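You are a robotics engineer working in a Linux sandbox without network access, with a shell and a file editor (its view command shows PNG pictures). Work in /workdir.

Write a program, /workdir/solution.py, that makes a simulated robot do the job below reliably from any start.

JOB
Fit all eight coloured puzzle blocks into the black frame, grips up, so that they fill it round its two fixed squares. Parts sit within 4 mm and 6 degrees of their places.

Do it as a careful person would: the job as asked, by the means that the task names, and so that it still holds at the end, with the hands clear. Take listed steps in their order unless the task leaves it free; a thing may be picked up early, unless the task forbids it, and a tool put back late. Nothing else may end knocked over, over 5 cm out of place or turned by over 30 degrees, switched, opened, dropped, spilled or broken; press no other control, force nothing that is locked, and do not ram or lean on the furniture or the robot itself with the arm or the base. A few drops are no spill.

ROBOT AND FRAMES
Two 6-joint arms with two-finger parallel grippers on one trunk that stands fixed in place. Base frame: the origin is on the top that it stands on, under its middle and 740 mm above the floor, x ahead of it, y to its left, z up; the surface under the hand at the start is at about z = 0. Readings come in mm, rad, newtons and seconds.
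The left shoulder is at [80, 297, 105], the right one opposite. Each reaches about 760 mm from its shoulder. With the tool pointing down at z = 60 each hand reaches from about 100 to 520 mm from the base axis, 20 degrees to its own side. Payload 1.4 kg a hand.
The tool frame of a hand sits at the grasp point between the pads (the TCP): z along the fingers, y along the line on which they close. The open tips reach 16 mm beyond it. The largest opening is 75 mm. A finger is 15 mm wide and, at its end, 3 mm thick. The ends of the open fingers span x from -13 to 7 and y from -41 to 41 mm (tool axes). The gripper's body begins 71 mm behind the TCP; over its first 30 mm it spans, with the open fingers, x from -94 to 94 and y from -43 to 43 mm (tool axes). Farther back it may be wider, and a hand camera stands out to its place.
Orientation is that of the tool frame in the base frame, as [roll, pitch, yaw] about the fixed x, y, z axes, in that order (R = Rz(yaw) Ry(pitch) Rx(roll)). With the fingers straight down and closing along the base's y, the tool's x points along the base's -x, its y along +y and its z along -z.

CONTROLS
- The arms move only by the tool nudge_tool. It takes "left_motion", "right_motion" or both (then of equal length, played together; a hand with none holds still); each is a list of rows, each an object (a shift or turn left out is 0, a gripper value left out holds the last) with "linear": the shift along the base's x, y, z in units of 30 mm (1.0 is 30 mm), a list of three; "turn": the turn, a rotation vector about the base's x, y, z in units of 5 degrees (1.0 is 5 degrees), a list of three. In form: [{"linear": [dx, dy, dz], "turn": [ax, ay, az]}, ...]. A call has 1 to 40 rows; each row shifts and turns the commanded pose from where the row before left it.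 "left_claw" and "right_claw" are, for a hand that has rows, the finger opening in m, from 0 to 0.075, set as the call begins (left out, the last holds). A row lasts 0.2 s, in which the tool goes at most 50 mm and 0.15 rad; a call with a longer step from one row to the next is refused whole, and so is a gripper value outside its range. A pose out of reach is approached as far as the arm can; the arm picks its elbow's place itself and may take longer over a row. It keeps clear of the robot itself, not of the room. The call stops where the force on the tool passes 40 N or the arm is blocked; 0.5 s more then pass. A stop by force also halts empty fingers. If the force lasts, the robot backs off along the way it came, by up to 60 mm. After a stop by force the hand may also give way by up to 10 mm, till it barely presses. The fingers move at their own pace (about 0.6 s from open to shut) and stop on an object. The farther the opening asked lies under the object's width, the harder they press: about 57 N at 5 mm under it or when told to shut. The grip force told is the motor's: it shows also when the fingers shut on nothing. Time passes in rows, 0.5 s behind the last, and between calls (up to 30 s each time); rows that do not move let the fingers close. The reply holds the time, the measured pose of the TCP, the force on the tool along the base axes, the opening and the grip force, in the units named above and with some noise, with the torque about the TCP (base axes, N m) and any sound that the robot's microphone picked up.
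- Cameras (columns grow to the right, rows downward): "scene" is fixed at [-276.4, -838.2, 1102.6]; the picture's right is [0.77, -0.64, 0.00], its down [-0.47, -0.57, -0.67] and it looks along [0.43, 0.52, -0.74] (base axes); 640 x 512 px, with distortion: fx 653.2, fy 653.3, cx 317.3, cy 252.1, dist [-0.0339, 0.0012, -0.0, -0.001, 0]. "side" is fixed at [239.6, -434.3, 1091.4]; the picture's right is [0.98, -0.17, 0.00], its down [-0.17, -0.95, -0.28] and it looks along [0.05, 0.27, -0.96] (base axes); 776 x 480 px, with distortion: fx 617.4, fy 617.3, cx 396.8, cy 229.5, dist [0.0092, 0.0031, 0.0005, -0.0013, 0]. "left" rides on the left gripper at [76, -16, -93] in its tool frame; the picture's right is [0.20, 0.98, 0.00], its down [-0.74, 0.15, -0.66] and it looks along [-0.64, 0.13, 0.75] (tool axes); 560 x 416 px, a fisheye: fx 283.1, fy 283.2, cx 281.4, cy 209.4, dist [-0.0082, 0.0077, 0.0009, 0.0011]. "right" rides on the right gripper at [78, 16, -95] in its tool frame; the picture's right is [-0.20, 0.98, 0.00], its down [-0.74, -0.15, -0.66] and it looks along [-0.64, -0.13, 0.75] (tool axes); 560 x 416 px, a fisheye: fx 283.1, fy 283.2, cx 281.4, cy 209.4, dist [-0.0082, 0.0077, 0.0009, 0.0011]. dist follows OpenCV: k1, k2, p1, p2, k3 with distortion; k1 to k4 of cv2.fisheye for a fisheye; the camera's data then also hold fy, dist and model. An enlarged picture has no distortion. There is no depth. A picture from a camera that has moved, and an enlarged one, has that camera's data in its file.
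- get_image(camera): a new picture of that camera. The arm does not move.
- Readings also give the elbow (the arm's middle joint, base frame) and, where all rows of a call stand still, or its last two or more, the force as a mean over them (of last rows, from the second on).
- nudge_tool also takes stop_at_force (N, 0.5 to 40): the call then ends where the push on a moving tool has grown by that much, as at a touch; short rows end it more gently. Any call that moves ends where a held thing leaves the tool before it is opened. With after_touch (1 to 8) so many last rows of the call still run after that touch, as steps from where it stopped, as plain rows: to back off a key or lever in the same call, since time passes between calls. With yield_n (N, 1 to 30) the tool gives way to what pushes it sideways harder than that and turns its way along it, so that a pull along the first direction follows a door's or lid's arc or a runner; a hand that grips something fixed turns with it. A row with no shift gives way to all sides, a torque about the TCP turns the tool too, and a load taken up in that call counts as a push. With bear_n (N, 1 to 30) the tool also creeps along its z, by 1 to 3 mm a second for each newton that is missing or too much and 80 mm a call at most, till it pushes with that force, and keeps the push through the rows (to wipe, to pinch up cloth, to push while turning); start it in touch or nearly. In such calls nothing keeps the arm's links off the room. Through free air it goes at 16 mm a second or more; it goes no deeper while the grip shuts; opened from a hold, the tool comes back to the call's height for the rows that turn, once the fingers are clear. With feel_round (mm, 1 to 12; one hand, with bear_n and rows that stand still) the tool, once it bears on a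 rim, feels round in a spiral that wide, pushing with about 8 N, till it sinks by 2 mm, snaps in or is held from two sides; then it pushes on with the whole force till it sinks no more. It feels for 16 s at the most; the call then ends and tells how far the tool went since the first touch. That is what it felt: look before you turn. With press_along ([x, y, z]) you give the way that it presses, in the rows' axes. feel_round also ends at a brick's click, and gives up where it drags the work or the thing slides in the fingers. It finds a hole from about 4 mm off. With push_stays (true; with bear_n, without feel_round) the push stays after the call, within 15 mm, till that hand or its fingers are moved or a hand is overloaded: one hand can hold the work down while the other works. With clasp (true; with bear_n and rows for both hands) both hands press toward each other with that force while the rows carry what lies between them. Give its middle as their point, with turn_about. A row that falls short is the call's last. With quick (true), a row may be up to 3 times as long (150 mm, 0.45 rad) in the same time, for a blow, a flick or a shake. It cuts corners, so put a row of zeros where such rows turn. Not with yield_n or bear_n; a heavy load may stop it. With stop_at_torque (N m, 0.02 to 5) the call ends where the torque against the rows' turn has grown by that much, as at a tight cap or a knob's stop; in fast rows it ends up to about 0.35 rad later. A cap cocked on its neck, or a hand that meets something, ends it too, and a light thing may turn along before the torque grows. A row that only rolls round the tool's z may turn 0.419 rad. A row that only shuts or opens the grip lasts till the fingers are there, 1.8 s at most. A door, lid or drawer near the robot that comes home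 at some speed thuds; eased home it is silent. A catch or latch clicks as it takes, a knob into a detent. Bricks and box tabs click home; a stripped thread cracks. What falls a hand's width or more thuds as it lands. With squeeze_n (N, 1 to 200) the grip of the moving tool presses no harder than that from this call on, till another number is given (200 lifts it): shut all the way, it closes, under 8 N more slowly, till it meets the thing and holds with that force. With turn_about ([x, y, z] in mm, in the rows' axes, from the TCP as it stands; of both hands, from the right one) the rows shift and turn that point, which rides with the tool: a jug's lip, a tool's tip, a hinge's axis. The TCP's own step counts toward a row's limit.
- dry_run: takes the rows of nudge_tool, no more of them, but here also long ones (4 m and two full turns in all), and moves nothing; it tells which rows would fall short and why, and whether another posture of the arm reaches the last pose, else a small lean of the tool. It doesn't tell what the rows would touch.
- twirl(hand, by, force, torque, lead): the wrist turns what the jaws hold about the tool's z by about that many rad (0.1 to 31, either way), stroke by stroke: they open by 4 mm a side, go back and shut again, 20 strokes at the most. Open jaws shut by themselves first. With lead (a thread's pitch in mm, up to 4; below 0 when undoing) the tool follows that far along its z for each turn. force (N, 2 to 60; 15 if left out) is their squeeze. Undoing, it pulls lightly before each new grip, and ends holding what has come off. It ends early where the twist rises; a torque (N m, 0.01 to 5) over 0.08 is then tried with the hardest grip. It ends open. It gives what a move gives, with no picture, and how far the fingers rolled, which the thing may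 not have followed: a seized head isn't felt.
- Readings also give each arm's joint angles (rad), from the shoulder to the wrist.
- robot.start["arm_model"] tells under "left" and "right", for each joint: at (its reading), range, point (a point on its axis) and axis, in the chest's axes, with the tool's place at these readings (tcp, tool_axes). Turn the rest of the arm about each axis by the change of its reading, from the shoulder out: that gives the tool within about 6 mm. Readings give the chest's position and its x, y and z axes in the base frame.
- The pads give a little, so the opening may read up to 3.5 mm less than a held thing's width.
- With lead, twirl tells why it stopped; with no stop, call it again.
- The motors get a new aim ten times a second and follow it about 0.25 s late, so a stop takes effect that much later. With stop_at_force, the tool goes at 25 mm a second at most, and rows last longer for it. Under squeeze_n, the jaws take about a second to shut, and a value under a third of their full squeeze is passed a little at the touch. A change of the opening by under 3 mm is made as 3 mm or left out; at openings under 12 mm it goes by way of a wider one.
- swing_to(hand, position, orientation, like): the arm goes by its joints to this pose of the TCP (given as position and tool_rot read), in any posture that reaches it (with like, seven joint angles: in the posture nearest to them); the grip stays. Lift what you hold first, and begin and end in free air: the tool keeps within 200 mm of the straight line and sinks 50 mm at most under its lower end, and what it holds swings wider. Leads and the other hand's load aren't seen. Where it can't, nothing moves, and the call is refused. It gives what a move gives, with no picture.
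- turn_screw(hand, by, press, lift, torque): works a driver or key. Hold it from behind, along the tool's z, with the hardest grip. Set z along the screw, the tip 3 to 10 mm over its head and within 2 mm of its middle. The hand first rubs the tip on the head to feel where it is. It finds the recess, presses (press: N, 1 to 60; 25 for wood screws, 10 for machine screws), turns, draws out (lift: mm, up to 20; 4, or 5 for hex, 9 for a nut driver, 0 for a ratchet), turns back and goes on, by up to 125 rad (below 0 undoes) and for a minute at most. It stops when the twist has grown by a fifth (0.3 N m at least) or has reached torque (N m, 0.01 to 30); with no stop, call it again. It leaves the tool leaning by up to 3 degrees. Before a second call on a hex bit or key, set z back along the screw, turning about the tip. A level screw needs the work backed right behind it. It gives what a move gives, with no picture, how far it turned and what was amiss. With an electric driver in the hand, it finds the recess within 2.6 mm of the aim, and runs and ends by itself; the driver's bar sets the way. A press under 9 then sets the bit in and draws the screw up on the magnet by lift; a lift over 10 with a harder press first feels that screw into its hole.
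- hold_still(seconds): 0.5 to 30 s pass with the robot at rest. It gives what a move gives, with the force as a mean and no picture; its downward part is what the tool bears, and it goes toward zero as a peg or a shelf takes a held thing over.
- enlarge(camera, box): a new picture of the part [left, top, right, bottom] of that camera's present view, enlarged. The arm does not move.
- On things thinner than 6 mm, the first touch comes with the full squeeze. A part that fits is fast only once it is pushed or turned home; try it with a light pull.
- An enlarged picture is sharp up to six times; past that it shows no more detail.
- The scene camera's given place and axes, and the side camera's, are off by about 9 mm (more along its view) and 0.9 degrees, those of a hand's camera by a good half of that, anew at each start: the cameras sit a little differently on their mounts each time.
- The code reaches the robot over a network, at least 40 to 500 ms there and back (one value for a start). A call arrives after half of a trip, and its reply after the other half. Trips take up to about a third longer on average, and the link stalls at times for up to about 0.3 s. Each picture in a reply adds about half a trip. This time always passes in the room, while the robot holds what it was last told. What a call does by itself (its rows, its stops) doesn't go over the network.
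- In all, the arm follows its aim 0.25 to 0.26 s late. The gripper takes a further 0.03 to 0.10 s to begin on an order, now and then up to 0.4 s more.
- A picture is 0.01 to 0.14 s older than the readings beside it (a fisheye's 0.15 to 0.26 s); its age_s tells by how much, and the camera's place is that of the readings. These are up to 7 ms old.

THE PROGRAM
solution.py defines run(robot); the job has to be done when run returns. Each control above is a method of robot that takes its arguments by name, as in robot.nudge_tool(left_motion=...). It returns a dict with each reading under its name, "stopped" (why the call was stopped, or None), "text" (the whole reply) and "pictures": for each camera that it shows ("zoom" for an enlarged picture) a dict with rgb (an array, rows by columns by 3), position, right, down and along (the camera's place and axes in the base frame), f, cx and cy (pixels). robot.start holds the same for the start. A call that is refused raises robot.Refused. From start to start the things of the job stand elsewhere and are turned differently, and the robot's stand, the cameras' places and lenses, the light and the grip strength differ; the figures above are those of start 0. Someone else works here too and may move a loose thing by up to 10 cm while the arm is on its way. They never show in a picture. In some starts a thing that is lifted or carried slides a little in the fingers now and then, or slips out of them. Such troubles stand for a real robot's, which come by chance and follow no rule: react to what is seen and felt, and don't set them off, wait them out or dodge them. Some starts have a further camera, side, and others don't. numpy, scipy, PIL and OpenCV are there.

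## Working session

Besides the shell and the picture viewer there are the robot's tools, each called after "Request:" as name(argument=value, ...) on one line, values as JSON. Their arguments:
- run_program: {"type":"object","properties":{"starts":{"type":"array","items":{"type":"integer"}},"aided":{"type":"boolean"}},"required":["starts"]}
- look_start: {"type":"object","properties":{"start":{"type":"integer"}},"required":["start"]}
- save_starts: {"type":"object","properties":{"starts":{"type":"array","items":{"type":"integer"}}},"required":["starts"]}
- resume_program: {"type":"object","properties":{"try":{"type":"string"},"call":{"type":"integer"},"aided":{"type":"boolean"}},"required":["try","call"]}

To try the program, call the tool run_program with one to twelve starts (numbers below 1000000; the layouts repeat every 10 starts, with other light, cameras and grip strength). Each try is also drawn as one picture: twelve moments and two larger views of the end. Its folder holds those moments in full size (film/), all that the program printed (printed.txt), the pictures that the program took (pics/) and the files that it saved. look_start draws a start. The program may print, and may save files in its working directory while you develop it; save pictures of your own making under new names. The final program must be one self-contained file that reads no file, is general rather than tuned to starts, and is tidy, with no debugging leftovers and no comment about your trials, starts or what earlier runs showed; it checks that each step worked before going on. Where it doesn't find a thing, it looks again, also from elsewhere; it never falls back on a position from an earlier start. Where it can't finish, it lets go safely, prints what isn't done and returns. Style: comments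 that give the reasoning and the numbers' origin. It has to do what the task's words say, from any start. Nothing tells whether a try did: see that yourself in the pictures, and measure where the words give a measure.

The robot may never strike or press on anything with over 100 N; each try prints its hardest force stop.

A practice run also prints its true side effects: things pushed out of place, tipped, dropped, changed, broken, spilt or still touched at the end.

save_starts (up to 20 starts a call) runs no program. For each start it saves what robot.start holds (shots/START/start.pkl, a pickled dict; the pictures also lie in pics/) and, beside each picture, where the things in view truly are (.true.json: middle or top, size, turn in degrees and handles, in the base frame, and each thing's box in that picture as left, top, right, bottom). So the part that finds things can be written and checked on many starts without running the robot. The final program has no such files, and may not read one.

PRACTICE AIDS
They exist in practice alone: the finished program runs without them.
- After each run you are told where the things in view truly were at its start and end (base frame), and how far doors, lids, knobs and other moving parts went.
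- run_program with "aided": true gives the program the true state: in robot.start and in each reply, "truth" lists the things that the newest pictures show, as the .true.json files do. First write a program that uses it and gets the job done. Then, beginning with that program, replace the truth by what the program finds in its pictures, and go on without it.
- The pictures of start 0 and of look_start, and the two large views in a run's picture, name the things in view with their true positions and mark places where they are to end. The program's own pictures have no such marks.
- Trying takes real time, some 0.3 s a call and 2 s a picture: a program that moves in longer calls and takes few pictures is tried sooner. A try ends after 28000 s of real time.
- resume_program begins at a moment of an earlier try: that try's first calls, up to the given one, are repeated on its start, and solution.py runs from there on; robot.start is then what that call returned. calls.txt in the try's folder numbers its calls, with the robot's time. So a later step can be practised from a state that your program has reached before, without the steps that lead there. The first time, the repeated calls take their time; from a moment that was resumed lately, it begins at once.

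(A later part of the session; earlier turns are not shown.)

```bash
cd /workdir && cat src/f_plan.py; sed -n 1,280p src/g_job.py
```

```text
# ---------------------------------------------------------------- the puzzle
def turned(cells, quarters):
    for _ in range(quarters % 4):
        cells = [(-y, x) for x, y in cells]
    return cells


def exact_cover(free, names):
    """For each block its grip's cell, quarter turns and cells, so that together they fill the free cells."""
    if not names:
        return None if free else {}
    first = min(free)
    for name, quarters in itertools.product(names, range(4)):
        shape = turned(SHAPES[name], quarters)
        x, y = np.subtract(first, min(shape))
        cells = {(x + dx, y + dy) for dx, dy in shape}
        rest = exact_cover(free - cells, [n for n in names if n != name]) if cells <= free else None
        if rest is not None:
            return {name: ((x, y), quarters, cells), **rest}
    return None


class Puzzle:
    """The places of the blocks in the frame, and the room that is left between them."""

    def __init__(self, fixed, cover):
        self.solid = frame_solid(fixed)
        self.places = {name: pose([*cell_centre(cell), 0], quarters * np.pi / 2 * UP)
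                       for name, (cell, quarters, _) in cover.items()}
        self.middles = {name: cell_centre(list(cells)).mean(0) for name, (_, _, cells) in cover.items()}
        owners = {cell: name for name, (_, _, cells) in cover.items() for cell in cells}
        # One row for each end of each cell side on a block's outline: the block, its neighbour, where, which way.
        self.joins = [(name, owners.get((x + dx, y + dy)),
                       cell_centre((x + dx / 2 + end * dy, y + dy / 2 + end * dx)), (dx, dy))
                      for (x, y), name in owners.items() for dx, dy in ((1, 0), (0, 1), (-1, 0), (0, -1))
                      for end in (-0.47, 0.47) if owners.get((x + dx, y + dy)) != name]

    def offset(self, name, at):
        """How far a block is from its place: x and y of its middle, and its turn."""
        shift, middle = at @ inverse(self.places[name]), np.r_[self.middles[name], 0]
        return np.r_[(moved(shift, middle) - middle)[:2], yaw_of(shift)]

    def shifted(self, name, offset, z):
        """A block's level pose at an offset from its place, and at a height over the floor."""
        middle = np.r_[self.middles[name], 0]
        return pose(middle + [*offset[:2], z], offset[2] * UP) @ pose(-middle) @ self.places[name]

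    def gaps(self, offsets):
        """The gap in mm at each join, for the given offsets of all blocks."""
        def shift(name, point):
            if name is None:
                return np.zeros(2)
            (x, y), offset = point - self.middles[name], offsets[name]
            return offset[:2] + offset[2] * np.array([-y, x])
        return np.array([2 * GAP + (shift(other, point) - shift(name, point)) @ way
                         for name, other, point, way in self.joins])

    def best_offset(self, name, placed):
        """The offset that leaves the most room for this block and for those still to come.

        Each gap costs more as it narrows, by a factor of e for each GAP; a turn counts at a radius of 30 mm."""
        known = {other: self.offset(other, at) for other, at in placed.items() if other != name}
        free = [other for other in self.places if other not in known]
        scale = np.tile([1, 1, 1 / 30], len(free))

        def gaps(x):
            return self.gaps({**known, **dict(zip(free, (x * scale).reshape(-1, 3)))})
        base = gaps(0 * scale)
        slopes = np.array([gaps(x) - base for x in np.eye(len(scale))]).T
        x = least_squares(lambda x: np.exp(np.minimum(-(base + slopes @ x) / (2 * GAP), 20)), 0 * scale).x
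        return (x * scale).reshape(-1, 3)[free.index(name)]


# ---------------------------------------------------------------- holding a block
PAD = np.array([-1.0, 0.0, 9.5])  # the middle of the pads' last 13 mm, in the tool's frame
WIDE, EMPTY = 75, 8  # the fingers' widest opening, and one under which they hold nothing


def hold_pose(heading, lean, bank=0.0):
    """The tool's pose in the frame of a block whose grip it holds.

    The tips stay 5 mm over the block's top (2 mm at a lean); lying on it, they would drag it along as they open.
    A hand that has to lean far is short of reach, and takes the grip up to 4 mm less deep. Banked about its
    heading, it carries the camera higher and can lean farther; it then grips higher, to spare the lower finger."""
    aim = pose((TOP + 11.5 + 7 * bank) * UP, heading * UP) @ pose(turn=(bank, 0, 0))
    return aim @ pointing(0, 0, lean) @ pose(-PAD - 4 * ramp(lean, 0.7, 0.95) * UP)


def rough_holds(name):
    """All the ways to take a block: how ill each holds, the tool's pose in its frame, and the width it grips."""
    twists = np.radians([0, -12, 12, -24, 24, -35, 35, 45])
    leans = np.radians([*range(0, 40, 4), *range(40, 70, 2), -8, -16, -24, -32])  # far out, each degree counts
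    # A banked hand catches only the grip's top, so it is the last resort; with more, a finger would pass over.
    for bank, twist, lean, quarters in itertools.product(np.radians([0, 12, 25]), twists, leans, range(4)):
        yield abs(lean) + abs(twist) + 6 * bank, hold_pose(quarters * np.pi / 2 + twist, lean, bank), 2 * GRIP
    # Where the grip is too near the robot, the fingers span a run of cells, with their tips 2.5 mm over the table.
    for cell, way in itertools.product(np.array(SHAPES[name]), np.array([(1, 0), (0, 1), (-1, 0), (0, -1)])):
        run = [tuple(cell + step * way) in SHAPES[name] for step in range(-1, 5)]
        count = run.index(False, 1) - 1
        if not run[0] and count <= 3:
            middle, across = CELL * (cell + way * (count - 1) / 2), np.arctan2(way[0], -way[1])
            for twist, lean in itertools.product(twists[:3], leans):
                tips = pointing((*middle, 2.5 + TIP_X * abs(np.sin(lean))), across + twist, lean)
                yield 0.8 + 0.2 * count + abs(lean) + abs(twist), tips @ pose(-TIP_Z * UP), count * CELL - 2 * GAP


def ajar(width):
    """The opening with which the fingers pass over a thing: nearly 10 mm a side, less than lies between two grips."""
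    return min(width + 19.4, WIDE)


# ---------------------------------------------------------------- the job
HOVER = TALL + 30  # over a block's underside: here the pads are well clear of its grip
POISED = 7  # over a hold: here the fingertips are beside the top of what they are to take
CARRY = 52  # over the board: a carried block's underside clears the grips in the frame by 18 mm
GATE = THICK - 2  # over the frame's floor: here a sinking block's chamfers have passed those round its hole
SEATED = 3.0  # no corner of a seated block is farther from its place; that is within the job's 4 mm and 6 degrees
# How far a pose may be off along and about its axes. The readings' error changes with the posture, so it is
# the length of the move since the last look that counts.
FAR = [8, 8, 8, 0.03, 0.03, 0.03]  # after a long move of the arm
NEAR = [3, 3, 3, 0.007, 0.007, 0.01]  # after a short one
GRIPPED = [2, 2, 2, 0.01, 0.01, 0.02]  # after the fingers have shut on it, or let it go
STEADY = [0.3, 0.3, 0.3, 0.003, 0.003, 0.003]  # while they hold it
SLID = [6, 6, 6, 0.2, 0.2, 0.2]  # after it has slid in them
RESTING = [0.3, 0.3, 0.02, 0.0005, 0.0005, 0.008]  # while it lies in the frame, where others may nudge it


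class Job:
    """All poses in the base frame are as the arm's readings place them, so they hold only near where they were seen."""

    def __init__(self, robot):
        self.robot = robot
        self.arm, self.idle = Arm(robot, "right"), Arm(robot, "left")
        self.model = self.arm.model
        self.eye = Eye(robot, self.arm)
        self.site = self.puzzle = None  # the frame's pose and its layout
        self.table = self.model.at(280, 0.3, 0), 500  # the middle and radius of what the arm can reach of the table
        self.loose, self.placed = {}, {}  # blocks' poses: in the base frame, and in the frame's
        self.held, self.width = None, 2 * GRIP  # the held block's pose in the tool's frame, and the width gripped
        self.missed = {name: [] for name in BLOCKS}  # the tool's poses with which a block was not taken
        self.tries = dict.fromkeys(BLOCKS, 0)
        self.doubt = False  # whether the placed blocks have to be looked over
        self.troubles = Setback, robot.Refused

    # ------------------------------------------------------------ looking
    def viewpoint(self, point, turn=0.0):
        """A pose from which the camera sees a point beyond or between the fingertips."""
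        radius, bearing = self.model.radius(point), min(self.model.bearing(point), BESIDE)  # the lens is wide
        # The farther the point, the more the hand has to stay back and lean out.
        for lean, back in ((0, 0), (10, 20), (20, 45), (30, 70), (35, 100), (40, 140), (40, 220), (40, 300)):
            place = self.model.at(max(radius - back, DRAWN_IN), bearing, LOOKOUT)
            goal = pointing(place, bearing + turn, np.radians(lean))
            if self.strain(goal) < 0.4:
                return goal
        raise Setback("it is out of reach")

    def rounds(self):
        """Poses from which the hand's camera sees all that the arm can reach."""
        for radius, bearings in ((330, (15, -20, 50, -55)), (170, (-20, 30, 70))):
            for bearing in np.radians(bearings):
                yield pointing(self.model.at(radius, bearing, LOOKOUT + 20), bearing, 0.2)

    def travel(self, goal):
        self.arm.go(goal, WIDE if self.held is None else None)

    def overviews(self):
        yield View(self.robot.get_image(camera="scene")["pictures"]["scene"])
        for goal in self.rounds():
            self.travel(goal)
            yield self.eye.look()

    def hints(self, solid, last):
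        """Places to look for a part: where it was last seen, then what one overview after another suggests."""
        if last is not None:
            yield last
        for view in self.overviews():
            body = search(view, solid, *self.table)
            if body and body.score > 0.5 and self.model.radius(body.at[:3, 3]) < 780:
                yield body.at

    def notice(self, view, centre, radius):
        """Notes where a picture plainly shows loose blocks."""
        for name, solid in BLOCKS.items():
            body = None if name in self.placed else search(view, solid, centre, radius)
            if body and body.score > 0.7:
                self.loose[name] = body.at

    def close_look(self, solid, starts, spread):
        """Fits a part, within a few mm of one of some poses, in an enlarged picture. Returns its pose, or None."""
        view = self.eye.look([moved(start, solid.corners) for start in starts], margin=10 + 2 * spread[0])
        fits = [fit(view, solid, start, spread, distance) for start in starts for distance in (0, 2 * spread[0])]
        if max(body.support for body in fits) < 0.7:
            fits.append(fit(view, solid, starts[0], SLID, max(15, 3 * spread[0])))
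        body = max(fits, key=lambda body: body.support)
        note("close", view, [body], None)
        return body.at if body.support > 0.5 and body.seen > 20 else None

    def inspections(self, solid, last):
        """Goes to look at each place where a part may be, from several sides, and gives the poses it finds."""
        for hint in self.hints(solid, last):
            for turn in (0, 0.8, -0.8):
                self.travel(self.viewpoint(hint[:3, 3], turn))
                view = self.eye.look()
                self.notice(view, hint[:3, 3], 300)
                body = search(view, solid, hint[:3, 3], 200)  # someone may have moved it by 100 mm
                note("inspect %.2f" % (body.score if body else 0), view, [body] if body else [], None)
                if body and body.score > 0.5:
                    hint = body.at
                    at = self.close_look(solid, [hint], FAR)
                    if at is not None:
                        yield at
                elif turn:
                    break

    def prepare(self):
        """Lifts both hands clear of what lies on the table, and finds where the hand's camera sits."""
        if self.idle.tool[2, 3] < LOOKOUT:  # straight up only: the bench's back wall may be close beside it
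            self.idle.go(pose((LOOKOUT + 20 - self.idle.tool[2, 3]) * UP) @ self.idle.tool, pace=8)
        for goal in [pose((LOOKOUT - self.arm.tool[2, 3]) * UP) @ self.arm.tool, *self.rounds()]:
            self.arm.go(goal, 50)  # at this opening both tips fit in one sharp picture
            self.arm.grip(50)
            if self.eye.calibrate():
                self.notice(View(self.robot.start["pictures"]["scene"]), *self.table)
                return
        raise Setback("the hand's camera does not show the fingertips")

    def find_frame(self):
        """Finds the frame; the first time also its two fixed squares, and so where each block belongs."""
        bare = frame_solid([])
        grid = list(itertools.product(range(COLUMNS), range(ROWS)))
        tops = np.c_[cell_centre(grid), np.full(len(grid), RIM)]
        for at in self.inspections(bare, self.site):
            if self.puzzle:  # without its squares it looks the same from either end
                self.site = at @ pose(turn=np.pi * UP * (at[:3, 0] @ self.site[:3, 0] < 0))
                return
            view = self.eye.look(moved(at, bare.corners))
            pixels = view.project(moved(inverse(view.pose) @ at, tops))
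            dark = sample(cv2.blur(view.likeness("frame"), (9, 9)), pixels[None])[0] * view.shows(pixels)
            first, second, third = np.argsort(-dark)[:3]
            fixed = [grid[first], grid[second]]
            cover = dark[second] > dark[third] + 0.25 and exact_cover(set(grid) - set(fixed), list(SHAPES))
            note("squares", fixed, np.sort(dark)[-4:])
            if cover:
                self.site, self.puzzle = at, Puzzle(fixed, cover)
                return
        if not self.puzzle:  # later on, blocks may hide it; the board's stops hold it where it was
            raise Setback("the frame with its two fixed squares is not to be seen")

    def find(self, name):
        for at in self.inspections(BLOCKS[name], self.loose.get(name)):
            self.loose[name] = at
            return at
        self.loose.pop(name, None)
        raise Setback("it is not to be seen")

    # ------------------------------------------------------------ choosing a hold
    def strain(self, tool):
        """How awkward a pose is: near the end of a joint, stretched, or cramped. Infinite out of reach."""
        # The robot keeps the camera about 90 mm from the axis of the arm's base, which is 100 mm high.
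        camera = (tool @ self.eye.mount)[:3, 3]
        room = np.hypot(self.model.radius(camera), max(camera[2] - 100, 0))
        joints = self.model.posture(tool) if room > 95 else None
        if joints is None:
            return np.inf
        # The wrist touches the trunk 60 mm from the base frame's axis.
        cramped = [(115 - room) / 40, (100 - np.hypot(*self.model.chain(joints)[1][4, :2])) / 40]
        # Within these bounds the roll, the elbow and the pitch have travel left for any correction.
        return np.maximum([abs(joints[5]) - 1.6, 0.95 - joints[2], 2 * (joints[3] - 1.35), *cramped], 0).sum()

    def misgiving(self, name, tool):
        """Counts the tries with much the same pose of the tool in which a block was not taken."""
        apart = [six(inverse(tool) @ other) * [1, 1, 1, 100, 100, 100] for other in self.missed[name]]
        return sum(np.linalg.norm(step) < 30 for step in apart)

    def from_frame(self, points):
        """The least distance, seen from above, from some points to the frame."""
        out = np.abs(moved(inverse(self.site), points)[:, :2]) - self.puzzle.solid.boxes.max((0, 1))[:2]
        return np.linalg.norm(np.maximum(out, 0), axis=1).min()

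    def clearance(self, name, points):
        """The same to the frame and to other blocks."""
        points = np.reshape(points, (-1, 3))
        least = self.from_frame(points)
        for other, at in self.loose.items():
            if other != name:
                cells = moved(at, cell_points(other))
                least = min(least, np.linalg.norm(points[:, None, :2] - cells[:, :2], axis=2).min() - 0.7 * CELL)
        return least

    def camera_is_clear(self, name, block, hold):
        """A hand that leans far carries its camera low. The camera's case reaches 18 mm from its lens."""
        camera = (block @ hold @ self.eye.mount)[:3, 3]
        # A block that lies flat shows what is level better than the arm's readings do.
        level = block if tilt_of(block) < 0.12 else pose(block[:3, 3])
        # Over the first 30 mm past the board's edge, a block sinks from lying on it to lying on the table.
        beside_board = ramp((np.abs(moved(inverse(self.site), block[:3, 3])[:2]) - BOARD).max(), 0, 30)
        height = moved(inverse(level), camera)[2] - 18 - BOARD_Z * beside_board
        return height > TALL + 15 or (height > 4 and self.clearance(name, camera) > 35)

    def fingers_are_clear(self, name, block, hold, width):
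        """Fingers that reach down beside a block's body need room there, from its other cells and its grip too."""
        if width == 2 * GRIP:
            return True
        # Points on their way as they shut, from their front to their slanting back.
        points = moved(hold, [(x, side * (width / 2 + out), z) for side in (-1, 1) for out in (5, 10, 15)
                              for z in range(16, -30, -4) for x in np.linspace(TIP_X, 0.9 * z - 20, 8)])
        low, high = BLOCKS[name].boxes.transpose(1, 0, 2)
        meets = ((points[:, None] > low - 1) & (points[:, None] < high + 1)).all(2).any()
        return not meets and self.clearance(name, moved(block, points[points[:, 2] < TOP])) > 3

    def can_get_to(self, tool, width=2 * GRIP):
        return self.arm.is_clear([self.model.raised(tool, CARRY), tool], ajar(width) if self.held is None else None)

    def direct_hold(self, name, block):
        """The best hold with which a block can be taken and then put in its place, or None."""
        place, best, cheapest = self.site @ self.puzzle.places[name], None, 1.5
        middle = cell_points(name).mean(0) / CELL
        # The camera's view is already 41 degrees off the fingers; with more lean it would see the hole too flat.
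        for lean, quarters in itertools.product(np.radians([0, 6, 12, 18]), range(4)):
            hold = hold_pose(quarters * np.pi / 2, lean)
            # The fingers hide what lies beyond them, so the block's bulk is best toward the camera.
            cost = 2 * lean - 0.2 * middle @ hold[:3, 0] + self.misgiving(name, block @ hold)
            for at in (block, place):
                cost += self.strain(at @ hold) if cost < cheapest else np.inf
            if cost < cheapest and self.camera_is_clear(name, block, hold) and self.can_get_to(block @ hold):
                best, cheapest = hold, cost
        return best

    def rough_hold(self, name, block):
        """The best hold with which a block can be taken at all, and the width that it grips."""
        best, cheapest = None, np.inf
        for cost, hold, width in sorted(rough_holds(name), key=lambda rough: rough[0]):
            if cost < cheapest and self.camera_is_clear(name, block, hold):
                cost += 2 * self.strain(block @ hold) + 0.5 * self.misgiving(name, block @ hold)
                if (cost < cheapest and self.fingers_are_clear(name, block, hold, width)
                        and self.can_get_to(block @ hold, width)):
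                    best, cheapest = (hold, width), cost
        if best is None:
            raise Setback("it is out of reach")
        note("rough", six(best[0]) * [1, 1, 1, 57, 57, 57], best[1], np.degrees(np.pi - tilt_of(best[0])), self.model.posture(block @ best[0]))
        return best

    def choose_hold(self, name, block):
        """A hold for the block, the width that it grips, and whether it will do for putting it in its place."""
        hold = self.direct_hold(name, block)
        return (*self.rough_hold(name, block), False) if hold is None else (hold, 2 * GRIP, True)

    def free_spot(self, name):
        """The tool's pose for setting the held block down on the board, where a better hold can be had."""
        here = (self.arm.tool @ self.held)[:3, 3]
        (end, side), yaws = BOARD.astype(int) // 20 * 20 - [40, 60], np.radians(range(0, 360, 15))
        # A block that hangs too far askew is set down as if it hung straight; it then tips flat.
        askew = inverse(self.held)
        for hold in (askew, pointing(moved(askew, PAD), heading_of(askew), 0) @ pose(-PAD)):
            spots = []
            for x, y, yaw in itertools.product(range(-end, end + 1, 20), range(-side, side + 1, 20), yaws):
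                at = self.site @ pose([x, y, BOARD_Z - FLOOR_Z], yaw * UP)
                # Wholly on the board, beside the frame, and where the fingers can point straight down.
                if abs(x) > 120 and 220 < self.model.radius(at[:3, 3]) < 440:
                    ahead = np.cos(heading_of(at @ hold) - self.model.bearing(at[:3, 3]))
                    spots.append((np.linalg.norm(at[:3, 3] - here) - 60 * ahead, at))
            spots.sort(key=lambda spot: spot[0])
            for room, (_, at) in itertools.product((50, 35, 22), spots):
                if (self.clearance(name, moved(at, cell_points(name))) > room and self.camera_is_clear(name, at, hold)
                        and self.strain(at @ hold) < 0.1 and self.direct_hold(name, at) is not None):
                    lowest = moved(at @ hold @ self.held, BLOCKS[name].corners)[..., 2].min()
                    return pose((at[2, 3] + FOOT - lowest) * UP) @ at @ hold
        raise Setback("there is no free spot to set it down")

    # ------------------------------------------------------------ taking and setting down
    def close_in(self, name, block):
        """Brings the fingertips beside what they are to grip, looking again after each move.

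        Returns the block's pose, the hold, and whether that is a direct one."""
        arm, missed, hold = self.arm, self.missed[name], None
        for _ in range(6):
            if hold is None:
                hold, self.width, direct = self.choose_hold(name, block)
                spread, height = FAR, HOVER - moved(hold, PAD)[2]
                missed.append(block @ hold)  # till the fingers have it
                note("BLOCK", name, six(block), direct, np.degrees(np.pi - tilt_of(hold)), self.model.posture(block @ hold))
            arm.go(self.model.raised(block @ hold, height), ajar(self.width), pace=20 if spread is FAR else 6)
            block = self.close_look(BLOCKS[name], [block], spread)
            if block is None:
                raise Setback("it is no longer where it was")
            self.loose[name], spread = block, NEAR
            off = np.abs(six(inverse(arm.tool) @ self.model.raised(block @ hold, height)))
            note("take", height, off * [1, 1, 1, 57, 57, 57])
            if height == POISED:
```

```bash
cd /workdir && sed -n 280,560p src/g_job.py; cat debug.py
```

```text
            if height == POISED:
                if (off < [7, 5, 9, 0.06, 0.06, 0.06]).all():  # the wrist alone makes up for so much
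                    return block, hold, direct
            elif self.strain(block @ hold) > self.strain(missed[-1]) + 0.05:
                hold = None  # at the edge of the reach, a few mm more call for another hold
                missed.pop()
            elif not self.can_get_to(block @ hold, self.width):
                hold = None
            elif (off < [15, 12, 20, 0.15, 0.15, 0.15]).all():
                arm.anchor()
                height = POISED
        raise Setback("the hand does not get over it")

    def take(self, name, block):
        """Takes a block and lifts it. Tells whether the hold is a direct one."""
        arm = self.arm
        block, hold, direct = self.close_in(name, block)
        arm.inch(block @ hold, PAD)
        note("at grip", six(inverse(block @ hold) @ arm.tool) * [1, 1, 1, 57, 57, 57])
        if np.linalg.norm(moved(arm.tool, PAD) - moved(block @ hold, PAD)) > 4:  # a third of the grip
            raise Setback("the fingers do not get to it")
        held = inverse(arm.tool) @ block
        arm.grip(0)
        note("gripped", arm.opening)
        if not -4.6 < arm.opening - self.width < 5.7:  # the pads give by 3.5 mm; a grip's diagonal is 5.2 mm longer
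            raise Setback("the fingers missed it")
        self.held = held
        self.missed[name].clear()
        arm.go(self.model.raised(arm.tool, CARRY), pace=10)
        self.check_hold(name)
        return direct

    def check_hold(self, name):
        """Measures how the block sits in the fingers; they may have turned it square to themselves."""
        faces = moved(pose(turn=turn_of(self.held)), [(1, 0, 0), (0, 1, 0), (-1, 0, 0), (0, -1, 0)])
        face = faces[faces[:, 1].argmax()]  # the block's side that looks most along the tool's y
        axis, angle = unit(np.cross(face, (0, 1, 0))), np.arccos(min(face[1], 1))
        starts = [self.arm.tool @ pose(PAD, turn * axis) @ pose(-PAD) @ self.held
                  for turn in np.linspace(0, angle, 1 + int(angle / 0.15))]
        at = self.close_look(BLOCKS[name], starts, GRIPPED)
        if at is None or self.arm.opening < EMPTY:
            raise Setback("it is not as it should be in the fingers")
        note("held", six(inverse(self.held) @ inverse(self.arm.tool) @ at) * [1, 1, 1, 57, 57, 57])
        self.held = inverse(self.arm.tool) @ at

    def let_go(self, name):
        """Opens the fingers and lifts them off the grip."""
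        self.loose[name] = self.arm.tool @ self.held
        self.held = None
        self.arm.grip(ajar(self.width))
        self.arm.go(self.model.raised(self.arm.tool, 45), pace=10)

    def set_down(self, name):
        """Puts the held block on a free spot."""
        goal = self.free_spot(name)
        self.arm.go(self.model.raised(goal, CARRY))
        self.arm.go(self.model.tipped(goal, 25), pace=8)
        self.touch_down()
        self.let_go(name)

    def touch_down(self):
        """Lowers the held block till the arm's readings show that it follows no more."""
        for _ in range(12):
            if not self.arm.inch(self.model.tipped(self.arm.tool, -20), PAD):
                return
        raise Setback("it found nothing to stand on")

    # ------------------------------------------------------------ fitting
    def sight(self, name=None, spread=NEAR, margin=22):
        """Fits the frame, the placed blocks and the held one in one picture of a block's place, or of all places.

        The camera's own error then drops out of how the held block stands to its hole. Returns the placed blocks."""
        arm = self.arm
        corners = moved(self.puzzle.places[name], BLOCKS[name].corners) if name else self.puzzle.solid.corners
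        rim = np.array(list(itertools.product((-margin, margin), (-margin, margin), [0])))
        points = moved(self.site, corners.reshape(-1, 1, 3) + rim).reshape(-1, 3)
        fixed = [Body(self.puzzle.solid, np.eye(4)), *(Body(BLOCKS[other], at) for other, at in self.placed.items())]
        own = [] if self.held is None else [Body(BLOCKS[name], self.in_frame(), held=True)]
        for body in own:
            points = np.r_[points, moved(self.site @ body.at, body.solid.corners).reshape(-1, 3)]
        view = self.eye.look(points, margin=4)
        coarse, fine = reaches_for(view, points.mean(0), 2 * spread[0])
        camera = refine(view, fixed + own, coarse, inverse(self.site) @ view.pose, spread, coarse=True)
        for body in fixed[1:] + own:
            body.spread = STEADY if body.held else GRIPPED if name in (None, body.solid.name) else RESTING
        camera = refine(view, fixed + own, fine, camera, NEAR)
        # A block can be drawn to its neighbours' edges; one that fits badly is tried again from where it was expected.
        strays = [body for body in fixed[1:] + own if body.support < 0.7]
        for body in strays:
            body.at, body.spread = body.expected, STEADY if body.held else RESTING
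        if strays:
            camera = refine(view, fixed + own, fine[1:], camera, NEAR)
        note("sight", view, fixed + own, camera)
        if sum((body.support - 0.45) * body.seen for body in fixed) <= 0:  # a false fit meets under half of the edges
            raise Setback("the frame is not where it was expected")
        self.site = view.pose @ inverse(camera)
        self.placed.update({body.solid.name: body.at for body in fixed[1:] if body.support > 0.6})
        for body in own:
            if body.support > 0.65:
                self.held = inverse(arm.tool) @ self.site @ body.at
            elif body.at[2, 3] > GATE:  # lower down, its neighbours hide too much of it
                self.check_hold(name)
        return {body.solid.name: body for body in fixed[1:]}

    def in_frame(self):
        """The held block's pose in the frame."""
        return inverse(self.site) @ self.arm.tool @ self.held

    def aim_at(self, name, height):
        """The tool's pose that holds the block over the middle of the room left for it, and the block's middle."""
        at = self.puzzle.shifted(name, self.puzzle.best_offset(name, self.placed), height)
        goal = self.site @ at @ inverse(self.held)
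        in_reach = self.model.solve(goal, self.arm.joints, 0.04)[1] <= 2 or self.model.posture(goal) is not None
        if goal[2, 2] > -0.85 or not in_reach:  # leaning by over 30 degrees, the hand has no room between the grips
            raise Setback("it has turned too far in the fingers")
        return goal, moved(self.held, cell_points(name).mean(0))

    def line_up(self, name):
        """Holds the block 3 mm over its hole, so that the shoulder joint alone will sink it through the chamfers.

        They take up what is left: the lower one is 1.3 mm high, and the frame's lead-in as wide."""
        arm, far = self.arm, True
        for _ in range(6):
            if far:
                # Sinking tips the block; it starts tipped back, to be level when it is two thirds in.
                arm.go(self.model.tipped(self.aim_at(name, 4)[0], TOP - 1), pace=6)
            else:
                arm.inch(*self.aim_at(name, GATE), lower=False)
            self.sight(name)
            turns = np.abs(self.model.fine_turns(*self.aim_at(name, GATE), arm.joints))
            self.report("gate %s" % (turns * 1000), name)
            if (turns[3:] < [0.0025, 0.003, 0.009]).all():  # half a millimetre at the block's ends
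                return
            far = turns[3:5].max() > 0.03

    def sink(self, name):
        """Lowers the lined-up block to the frame's floor. Tells whether it got there."""
        self.arm.inch(*self.aim_at(name, GATE - 1))
        self.report("entered", name)
        if self.in_frame()[2, 3] < GATE + 1:
            self.arm.inch(*self.aim_at(name, -1))
        self.sight(name)
        self.report("floor", name)
        return moved(self.in_frame(), cell_points(name).mean(0))[2] < 2.5  # caught on an edge, it is 10 mm up

    def fit_in(self, name):
        """Carries the held block over the grips, lowers it between them, sinks it, and leaves it there."""
        self.arm.go(self.model.raised(self.aim_at(name, 0)[0], CARRY - 5))
        self.sight(name, FAR, margin=45)
        self.arm.anchor()
        self.arm.go(self.model.raised(self.aim_at(name, 0)[0], TALL + 5), pace=6)
        self.sight(name, margin=30)
        for _ in range(5):
            self.line_up(name)
            if self.sink(name):
                break
        else:
            self.doubt = True  # a neighbour may be out of its place
            raise Setback("it does not go in")
        at = self.in_frame()
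        self.let_go(name)
        self.count_in(name, at)
        self.check_seats(name)

    def distance_from_place(self, name, at):
        corners = BLOCKS[name].corners
        return np.abs(moved(at, corners) - moved(self.puzzle.places[name], corners)).max()

    def count_in(self, name, at):
        """Notes a block as placed. It lies flat on the floor, whatever its fit says."""
        self.loose.pop(name, None)
        self.tries[name] = 0
        self.placed[name] = self.puzzle.shifted(name, self.puzzle.offset(name, at), 0)

    def is_seated(self, body):
        return body.support > 0.6 and self.distance_from_place(body.solid.name, body.at) < SEATED

    def check_seats(self, name=None, spread=NEAR):
        """Looks whether a block, or each one, sits in its place; one that does not counts as loose again."""
        bodies, amiss = self.sight(name, spread, margin=50 if name else 5), []
        for other in [name] if name else bodies:
            body = bodies[other]
            if not self.is_seated(body):
                note("doubt", other, body.support, body.at[2, 3], np.degrees(tilt_of(body.at)))
                body = self.sight(other)[other]  # in a closer picture, more of its edges stand apart
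            note("seat", other, body.support, body.at[2, 3], np.degrees(tilt_of(body.at)), "|", *(f"{n[:3]} {self.puzzle.offset(n, T) * [1, 1, 57]}" for n, T in self.placed.items() if name or n == other))
            if self.is_seated(body):
                self.count_in(other, body.at)
            else:
                self.loose[other] = self.site @ self.placed.pop(other)
                amiss.append(other)
        if amiss:
            raise Setback(f"not seen in its place: {', '.join(amiss)}")

    # ------------------------------------------------------------ the whole job
    def advance(self, name):
        """Takes a block to its place or, where one hold cannot do that, to a spot from which one can."""
        block = self.find(name)
        if self.distance_from_place(name, inverse(self.site) @ block) < 20:
            # Near its place it may be seated after all, which only the frame in the same picture can tell.
            self.sight(name, FAR, margin=45)
            if self.distance_from_place(name, inverse(self.site) @ block) < SEATED:
                return self.count_in(name, inverse(self.site) @ block)
        if self.take(name, block):
            self.fit_in(name)
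        else:
            self.set_down(name)

    def back_off(self, name):
        """Lifts the hand clear after a setback. A block that is still in the fingers stays there."""
        arm = self.arm
        fallen = None if self.held is None else arm.tool @ self.held
        with contextlib.suppress(*self.troubles):
            arm.grip(0 if self.held is not None else max(arm.opening, ajar(self.width)))
            arm.go(self.model.raised(arm.tool, np.clip(100 - arm.tool[2, 3], 0, CARRY)), pace=10)
            arm.anchor()
        if self.held is not None and arm.opening < EMPTY:
            self.held, self.loose[name] = None, pose([*fallen[:2, 3], BOARD_Z])
            self.tries[name] = 0  # it goes first, as it may lie on top of others

    def give_up(self, name):
        """Leaves no block in the fingers, and the hand clear."""
        with contextlib.suppress(*self.troubles):
            if self.held is not None:
                self.set_down(name)
        with contextlib.suppress(*self.troubles):
            if self.held is not None:
                self.touch_down()
                self.let_go(name)
        self.back_off(name)

    def next_block(self, last):
        """What lies on the frame goes first; then the nearest, to clear the way.

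        A block gets three tries in a row, and that three times over."""
        def rank(name):
            place = self.loose[name][:3, 3] if name in self.loose else np.full(3, 1000)
            return self.tries[name] // 3, self.from_frame([place]) > 0, name != last, self.model.radius(place)
        waiting = [name for name in BLOCKS if name not in self.placed and self.tries[name] < 9]
        return min(waiting, key=rank, default=None)

    def work(self):
        """Goes on till all blocks are seen seated, or till the tries or the setbacks are used up."""
        name, ready, unsure, setbacks = None, False, True, 0
        while setbacks < 30:
            try:
                if not ready:
                    self.prepare()
                    ready = True
                if self.held is not None:
                    self.set_down(name)
                if unsure:
                    self.find_frame()
                    unsure = False
                name = self.next_block(name)
                if name and not self.doubt:
                    self.tries[name] += 1
                    self.advance(name)
                    continue
                self.doubt = False
                self.travel(self.viewpoint(self.site[:3, 3], turn=(0, 0.5, -0.5)[setbacks % 3]))
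                self.check_seats(spread=FAR)
                if not name:
                    break
            except self.troubles as trouble:
                print(f"Setback{f' with the {name} block' if name else ''}: {trouble}")
                self.back_off(name)
                unsure = True
                setbacks += 10 if isinstance(trouble, Bump) else 1  # the third bump ends the work
        else:
            self.give_up(name)
        left = [other for other in BLOCKS if other not in self.placed]
        print(f"Not done: {', '.join(left)} not in the frame." if left else "All eight blocks are in the frame.")


def run(robot):
    Job(robot).work()


import pickle, traceback, os, time
np.set_printoptions(precision=2,suppress=True,linewidth=190)
LOG=[]; NV=[0]; NOTES=[]
import builtins
def print(*a,**k):
    if 'injected' in str(a[0]): return
    NOTES.append(' '.join(map(str,a))+f'')
    if str(a[0]).startswith(('Setback','Not done','All eight','STOPPED','SOUND','ANCHOR')): builtins.print(' '.join(map(str,a))[:200],f'#{len(LOG)} [{NV[0]}]')
def overlay(view,bodies,camera=None,z=1.0,gamma=.7):
    camera=view.pose if camera is None else camera
    im=cv2.resize((255*(view.rgb/255)**gamma).astype(np.uint8),None,fx=z,fy=z,interpolation=cv2.INTER_CUBIC)
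    m=cv2.resize(view.masked,im.shape[1::-1],interpolation=cv2.INTER_NEAREST)
    cv2.drawContours(im,cv2.findContours(m,cv2.RETR_LIST,cv2.CHAIN_APPROX_NONE)[0],-1,(0,255,255),1)
    for b in bodies:
        i,px,n,rim=visible_edges(view,camera,b,bodies,0)
        for u,r in zip(px,rim): cv2.circle(im,tuple(int(round(x)) for x in (u+.5)*z-.5),1,(255,0,255) if r else (255,255,0),-1)
    return im
def note(*w):
    if len(w)>1 and isinstance(w[1],View):
        tag,v,B,cam=w; NV[0]+=1; os.makedirs('ov',exist_ok=True)
        cv2.imwrite(f'ov/{NV[0]:03d}.jpg',overlay(v,B,cam)[...,::-1])
        d={k:x for k,x in v.__dict__.items() if k!='maps'}; d['rgb']=cv2.imencode('.png',v.rgb.astype(np.uint8))[1]; d['masked']=cv2.imencode('.png',v.masked)[1]
        pickle.dump((tag,d,[(b.solid.name,b.at,b.expected,b.held,b.seen,b.support*b.seen) for b in B],cam),open(f'ov/{NV[0]:03d}.pkl','wb'))
        print(f'   [{NV[0]}]',tag,' '.join(f'{b.solid.name[:3]} {b.support:.2f}/{b.seen}' for b in B))
    else: print(*[f'{x:.2f}' if isinstance(x,float) else x for x in w],f'#{len(LOG)}')
class Logged:
    def __init__(s,robot): s.r=robot; s.start=robot.start; s.Refused=robot.Refused; s.n=0
    def __getattr__(s,n):
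        def f(**kw):
            r=getattr(s.r,n)(**kw); s.n+=1
            LOG.append((n,kw,{k:v for k,v in r.items() if k not in('pictures','text')}))
            if r.get('stopped'): print('STOPPED',s.n,r['stopped'])
            if 'sound' in r['text'].lower() or 'heard' in r['text'].lower(): print('SOUND',s.n,[l for l in r['text'].splitlines() if 'sound' in l.lower() or 'heard' in l.lower()])
            odd=[l[:250] for l in r['text'].splitlines() if not l.startswith(('left_','right','chest','t:','stopped'))]
            if odd and n in('nudge_tool','swing_to'): print('TEXT',s.n,odd)
            return r
        return f
_run=run
def run(robot):
    try: _run(Logged(robot))
    except Exception: traceback.print_exc(file=__import__('sys').stdout)
    finally: pickle.dump(LOG,open('log.pkl','wb')); open('notes.txt','w').write('\n'.join(NOTES))

def report(self, word, name):
    at, target = self.in_frame(), self.puzzle.best_offset(name, self.placed)
    note(word, name, (self.puzzle.offset(name, at) - target) * [1, 1, 57], "z", moved(at, np.r_[np.mean(SHAPES[name], 0) * CELL, 0])[2], "tilt", np.degrees(tilt_of(at)),
         "target", target * [1, 1, 57], self.puzzle.room(name, self.puzzle.shifted(name, target, 0), self.placed))

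Job.report=report

def room(self, name, at, placed):
    """The narrowest gap between a block and the frame or the placed blocks."""
    offsets = {other: np.zeros(3) for other in self.places}
    offsets.update({other: self.offset(other, T) for other, T in {**placed, name: at}.items()})
    counts = [own == name and (other is None or other in placed) for own, other, _, _ in self.joins]
    return self.gaps(offsets)[counts].min(initial=2 * GAP)

Puzzle.room=room
```

```bash
cd /workdir && grep -v "      dry\|      inch\|      go" runs/045_start243/notes.txt | awk '{print NR": "$0}' | grep -n "" | tail -150 | cut -c1-220 | sed 's/^[0-9]*://' | head -150
```

```text
988: TEXT 15727 ['stops so far: 1']
989: TEXT 15728 ['stops so far: 1']
990:    [204] sight fra 0.89/227 pur 0.00/0 blu 0.89/157 whi 0.16/96 gre 0.84/87
991: floor green [ 0.51 -0.06 -0.04] z 0.43 tilt 0.70 target [-0.06 -0.53  0.22] 0.25 #15729
992: TEXT 15730 ['stops so far: 1']
993: TEXT 15731 ['stops so far: 1']
994:    [205] sight fra 0.94/520 pur 0.10/108 blu 0.93/121 whi 0.21/90 gre 0.98/104
995: seat green 0.98 0.53 0.12 | pur [0.27 0.32 0.36] blu [-0.56 -0.54 -0.11] whi [ 1.31 -0.74 -0.17] gre [ 0.54 -0.47 -0.18] #15732
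996: TEXT 15733 ['stops so far: 1']
997:    [206] sight fra 0.98/511 pur 0.27/96 blu 1.00/83 whi 0.21/71 gre 0.94/125
998: doubt purple 0.27 0.00 0.01 #15734
999:    [207] sight fra 0.96/413 pur 0.24/103 blu 0.95/92 whi 0.22/125 gre 0.96/45
1000: seat purple 0.24 0.00 0.01 | pur [0.27 0.32 0.36] #15735
1001: seat blue 1.00 -0.24 0.17 | blu [-0.58 -0.87  0.1 ] #15735
1002: doubt white 0.21 0.00 0.00 #15735
1003:    [208] sight fra 0.94/417 blu 0.88/108 whi 0.14/129 gre 0.90/97
1004: seat white 0.14 -0.00 0.00 | whi [ 1.31 -0.74 -0.17] #15736
1005: seat green 0.94 0.71 0.18 | gre [ 0.51 -0.52 -0.06] #15736
1006: Setback: not seen in its place: purple, white
1007: TEXT 15737 ['stops so far: 1']
1008: TEXT 15738 ['stops so far: 1']
1009: TEXT 15739 ['stops so far: 1']
1010: TEXT 15740 ['stops so far: 1']
1011:    [209] inspect 0.80 fra 0.85/282
1012:    [210] close fra 0.75/664
1013: TEXT 15743 ['stops so far: 1']
1014:    [211] inspect 0.95 pur 0.95/118
1015:    [212] close pur 0.80/163
1016:    [213] sight fra 0.95/522 blu 0.94/104 gre 0.89/75
1017: TEXT 15747 ['stops so far: 1']
1018: BLOCK purple [ 278.18 -235.58   10.41    0.04   -0.01   -1.49] True 0.00 [0.24 0.01 2.15 0.95 1.55 0.16] #15749
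1019: TEXT 15750 ['stops so far: 1']
1020:    [214] close pur 0.83/170
1021: take 34.70 [1.21 0.48 1.23 1.01 0.07 0.45] #15751
1022: TEXT 15753 ['stops so far: 1']
1023: TEXT 15754 ['stops so far: 1']
1024:    [215] close pur 0.74/198
1025: take 7 [0.62 0.66 0.25 0.18 0.27 0.45] #15755
1026: TEXT 15756 ['stops so far: 1']
1027: TEXT 15757 ['stops so far: 1']
1028: TEXT 15758 ['stops so far: 1']
1029: at grip [-0.25 -0.31  0.13  0.04  1.22 -0.11] #15758
1030: TEXT 15759 ['stops so far: 1']
1031: gripped 12.10 #15759
1032: TEXT 15760 ['stops so far: 1']
1033:    [216] close pur 0.89/131
1034: held [ 0.39 -0.49 -0.19 -0.08  0.18  0.02] #15761
1035: TEXT 15762 ['stops so far: 1']
1036:    [217] sight fra 0.95/356 blu 0.94/83 gre 0.92/140 pur 0.93/102
1037: TEXT 15764 ['stops so far: 1']
1038: TEXT 15765 ['stops so far: 1']
1039:    [218] sight fra 0.91/273 blu 1.00/92 gre 0.86/132 pur 0.92/127
1040: TEXT 15767 ['stops so far: 1']
1041:    [219] sight fra 0.88/247 blu 0.96/75 gre 0.78/100 pur 0.91/129
1042: gate [ 0.   22.49  0.    3.88  0.77  4.26] purple [ 0.25 -2.7   0.26] z 12.82 tilt 2.47 target [-0.1   0.08  0.01] 0.71 #15768
1043: TEXT 15769 ['stops so far: 1']
1044: TEXT 15770 ['stops so far: 1']
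1045: TEXT 15771 ['stops so far: 1']
1046:    [220] sight fra 0.88/255 blu 0.93/84 gre 0.78/99 pur 0.94/130
1047: gate [ 0.   22.45  0.    2.41  0.5   1.95] purple [ 0.53 -2.37 -0.1 ] z 12.87 tilt 2.40 target [-0.1   0.08  0.02] 0.71 #15772
1048: TEXT 15773 ['stops so far: 1']
1049: TEXT 15774 ['stops so far: 1']
1050: TEXT 15775 ['stops so far: 1']
1051: TEXT 15776 ['stops so far: 1']
1052: TEXT 15777 ['stops so far: 1']
1053: TEXT 15778 ['stops so far: 1']
1054: TEXT 15779 ['stops so far: 1']
1055: TEXT 15780 ['stops so far: 1']
1056: TEXT 15781 ['stops so far: 1']
1057: entered purple [-0.06  0.5   0.12] z 6.97 tilt 0.69 target [-0.1   0.08  0.02] 0.71 #15781
1058: TEXT 15782 ['stops so far: 1']
1059: TEXT 15783 ['stops so far: 1']
1060: TEXT 15784 ['stops so far: 1']
1061: TEXT 15785 ['stops so far: 1']
1062: TEXT 15786 ['stops so far: 1']
1063: TEXT 15787 ['stops so far: 1']
1064: TEXT 15788 ['stops so far: 1']
1065:    [221] sight fra 0.89/269 blu 0.93/73 gre 0.69/96 pur 0.90/88
1066: floor purple [-0.06 -1.05  0.2 ] z 0.14 tilt 0.60 target [-0.11  0.09  0.01] 0.71 #15789
1067: TEXT 15790 ['stops so far: 1']
1068: TEXT 15791 ['stops so far: 1']
1069:    [222] sight fra 0.93/432 blu 1.00/43 gre 0.88/140 pur 0.96/93
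1070: seat purple 0.96 -0.23 0.19 | blu [-0.33 -0.41  0.03] gre [ 0.87 -0.64  0.1 ] pur [ 0.03 -1.13  0.33] #15792
1071: TEXT 15793 ['stops so far: 1']
1072:    [223] inspect 0.94 whi 0.94/130
1073:    [224] close whi 0.93/105
1074:    [225] sight fra 0.93/629 blu 0.94/122 gre 0.93/100 pur 0.86/132
1075: TEXT 15797 ['stops so far: 1']
1076: BLOCK white [ 292.16 -189.34   21.62    0.17   -0.25   -1.36] True 0.00 [ 0.52 -0.11  2.21  0.81  1.73  0.29] #15799
1077: TEXT 15800 ['stops so far: 1']
1078:    [226] close whi 0.90/205
1079: take 34.70 [0.55 0.1  2.58 0.1  0.23 0.23] #15801
1080: TEXT 15803 ['stops so far: 1']
1081: TEXT 15804 ['stops so far: 1']
1082:    [227] close whi 0.87/223
1083: take 7 [0.85 0.46 0.4  0.   0.24 0.2 ] #15805
1084: TEXT 15806 ['stops so far: 1']
1085: TEXT 15807 ['stops so far: 1']
1086: TEXT 15808 ['stops so far: 1']
1087: TEXT 15809 ['stops so far: 1']
1088: TEXT 15810 ['stops so far: 1']
1089: TEXT 15811 ['stops so far: 1']
1090: TEXT 15812 ['stops so far: 1']
1091: TEXT 15813 ['stops so far: 1']
1092: TEXT 15814 ['stops so far: 1']
1093: TEXT 15815 ['stops so far: 1']
1094: TEXT 15816 ['stops so far: 1']
1095: at grip [-0.46  0.02 -0.4   0.4   1.55 -0.31] #15816
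1096: TEXT 15817 ['stops so far: 1']
1097: gripped 12.10 #15817
1098: TEXT 15818 ['stops so far: 1']
1099:    [228] close whi 0.94/193
1100: held [ 0.22 -0.24 -0.01 -0.07 -0.28  0.06] #15819
1101: TEXT 15820 ['stops so far: 1']
1102:    [229] sight fra 0.89/465 blu 1.00/11 gre 1.00/47 pur 0.82/78 whi 0.93/144
1103: TEXT 15822 ['stops so far: 1']
1104: TEXT 15823 ['stops so far: 1']
1105:    [230] sight fra 0.91/503 blu 1.00/33 gre 1.00/72 pur 0.90/73 whi 0.92/148
1106: TEXT 15825 ['stops so far: 1']
1107:    [231] sight fra 0.96/386 blu 1.00/42 gre 0.94/82 pur 0.86/108 whi 0.90/157
1108: gate [ 0.   15.63  0.    4.43  2.17  0.69] white [ 0.44 -2.42 -0.01] z 11.95 tilt 1.76 target [ 0.36 -0.2   0.03] 0.44 #15826
1109: TEXT 15827 ['stops so far: 1']
1110: TEXT 15828 ['stops so far: 1']
1111: TEXT 15829 ['stops so far: 1']
1112:    [232] sight fra 0.95/380 blu 1.00/36 gre 0.95/83 pur 0.82/107 whi 0.90/154
1113: gate [ 0.   15.43  0.    1.03  2.31  0.05] white [ 0.08 -1.52  0.02] z 12.04 tilt 1.56 target [ 0.38 -0.21  0.03] 0.43 #15830
1114: TEXT 15831 ['stops so far: 1']
1115: TEXT 15832 ['stops so far: 1']
1116: entered white [-0.06 -0.02  0.13] z 8.45 tilt 0.74 target [ 0.38 -0.21  0.03] 0.43 #15832
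1117: TEXT 15833 ['stops so far: 1']
1118: TEXT 15834 ['stops so far: 1']
1119: TEXT 15835 ['stops so far: 1']
1120: TEXT 15836 ['stops so far: 1']
1121: TEXT 15837 ['stops so far: 1']
1122: TEXT 15838 ['stops so far: 1']
1123: TEXT 15839 ['stops so far: 1']
1124: TEXT 15840 ['stops so far: 1']
1125:    [233] sight fra 0.97/363 blu 0.95/38 gre 0.92/84 pur 0.83/121 whi 0.93/107
1126: floor white [-0.11 -0.37 -0.02] z 0.21 tilt 0.67 target [ 0.32 -0.2   0.01] 0.49 #15841
1127: TEXT 15842 ['stops so far: 1']
1128: TEXT 15843 ['stops so far: 1']
1129:    [234] sight fra 0.88/449 blu 0.99/73 gre 1.00/64 pur 0.90/90 whi 0.80/133
1130: seat white 0.80 0.05 0.15 | blu [-0.2  -0.5  -0.05] gre [ 0.83 -0.62  0.04] pur [-0.22  0.15  1.29] whi [ 0.16 -0.67  0.  ] #15844
1131: TEXT 15845 ['stops so far: 1']
1132:    [235] sight fra 0.94/542 blu 0.99/115 gre 0.96/105 pur 0.89/93 whi 0.80/144
1133: seat blue 0.99 0.09 0.24 | blu [-0.12 -0.42 -0.05] #15846
1134: seat green 0.96 -0.51 0.11 | gre [ 0.84 -0.9   0.04] #15846
1135: seat purple 0.89 -0.59 0.34 | pur [-0.38  0.14  1.21] #15846
1136: seat white 0.80 -0.31 0.13 | whi [ 0.14 -0.73  0.03] #15846
1137: Not done: red, orange, yellow, teal not in the frame.
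```

```bash
cd /workdir && cat near2.py; ls runs/045_start243 runs/045_start243/ov | head -30
```

```text
# practice only: each block is first parked with its grip tight against the base plate
_choose=Job.choose_hold; _set=Job.set_down; _fit=Job.fit_in; STAGE={}; RNG=[]
def choose_hold(self,name,block):
    if not RNG: RNG.append(np.random.default_rng(int(self.robot.start['pictures']['scene']['rgb'].sum())))
    if name in STAGE or self.model.radius(block[:3,3])>470: return _choose(self,name,block)
    hs=[h for h in rough_holds(name) if h[2]>15 and abs(h[1][2,0])<.3]
    hs.sort(key=lambda h:moved(inverse(h[1]),[0,0,0])[0]*-1+RNG[0].uniform(0,8)+30*h[0])
    for c,hold,w in hs:
        T=block@hold
        if moved(inverse(hold),[0,0,0])[0]>8 and self.camera_is_clear(name,block,hold) and self.fingers_are_clear(name,block,hold,w) and self.strain(T)<.3 and self.can_get_to(T,w):
            return hold,w,False
    return _choose(self,name,block)
def set_down(self,name):
    if name in STAGE or self.width<15: return _set(self,name)
    STAGE[name]=1; m=self.model; rng=RNG[0]; b0=rng.uniform(40,125); n=0
    for k in range(4000):
        r,b=100+k/60+rng.uniform(0,8),np.radians(b0+rng.uniform(-8,8)); h=b+np.radians(rng.uniform(-70,70))
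        at=pose(m.at(r,b,4),(h-heading_of(inverse(self.held)))*UP)
        lean=np.radians(rng.choice([0,-8,-16]))
        askew=inverse(self.held); goal=at@pointing(moved(askew,PAD),heading_of(askew),lean)@pose(-PAD)
        c=moved(at,BLOCKS[name].corners).reshape(-1,3)
        if ((np.abs(c[:,0]-60)<37)&(np.abs(c[:,1]+300)<102)).any() or np.hypot(*(c[:,:2]-[60,-200]).T).min()<25: continue
        if self.clearance(name,moved(at,cell_points(name)))<25 or self.strain(goal)>.6: continue
        n+=1
        if n>120: return _set(self,name)
        if self.arm.is_clear([m.raised(goal,CARRY+10),goal]): break
    else: return _set(self,name)
    print('NEAR',name,round(r),round(np.degrees(b)),round(np.degrees(h-b)),n)
    self.arm.go(m.raised(goal,CARRY+10)); self.arm.go(m.raised(goal,CARRY+10)); self.arm.go(m.raised(goal,18),pace=8)
    self.touch_down(); self.let_go(name); self.tries[name]=0
def fit_in(self,name):
    STAGE[name]=2; _fit(self,name)
def next_block(self,last):
    w=[n for n in BLOCKS if n not in self.placed and n in self.loose and self.tries[n]<9 and (n in STAGE or self.model.radius(self.loose[n][:3,3])<470)]
    return last if last in w else min(w,key=lambda n:self.model.radius(self.loose[n][:3,3]),default=None)
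Job.choose_hold=choose_hold; Job.set_down=set_down; Job.fit_in=fit_in; Job.next_block=next_block
runs/045_start243:
calls.txt
film
film.png
log.pkl
notes.txt
ov
pics
printed.txt
solution.py

runs/045_start243/ov:
001.jpg
001.pkl
002.jpg
002.pkl
003.jpg
003.pkl
004.jpg
004.pkl
005.jpg
005.pkl
006.jpg
006.pkl
007.jpg
007.pkl
008.jpg
008.pkl
009.jpg
009.pkl
```

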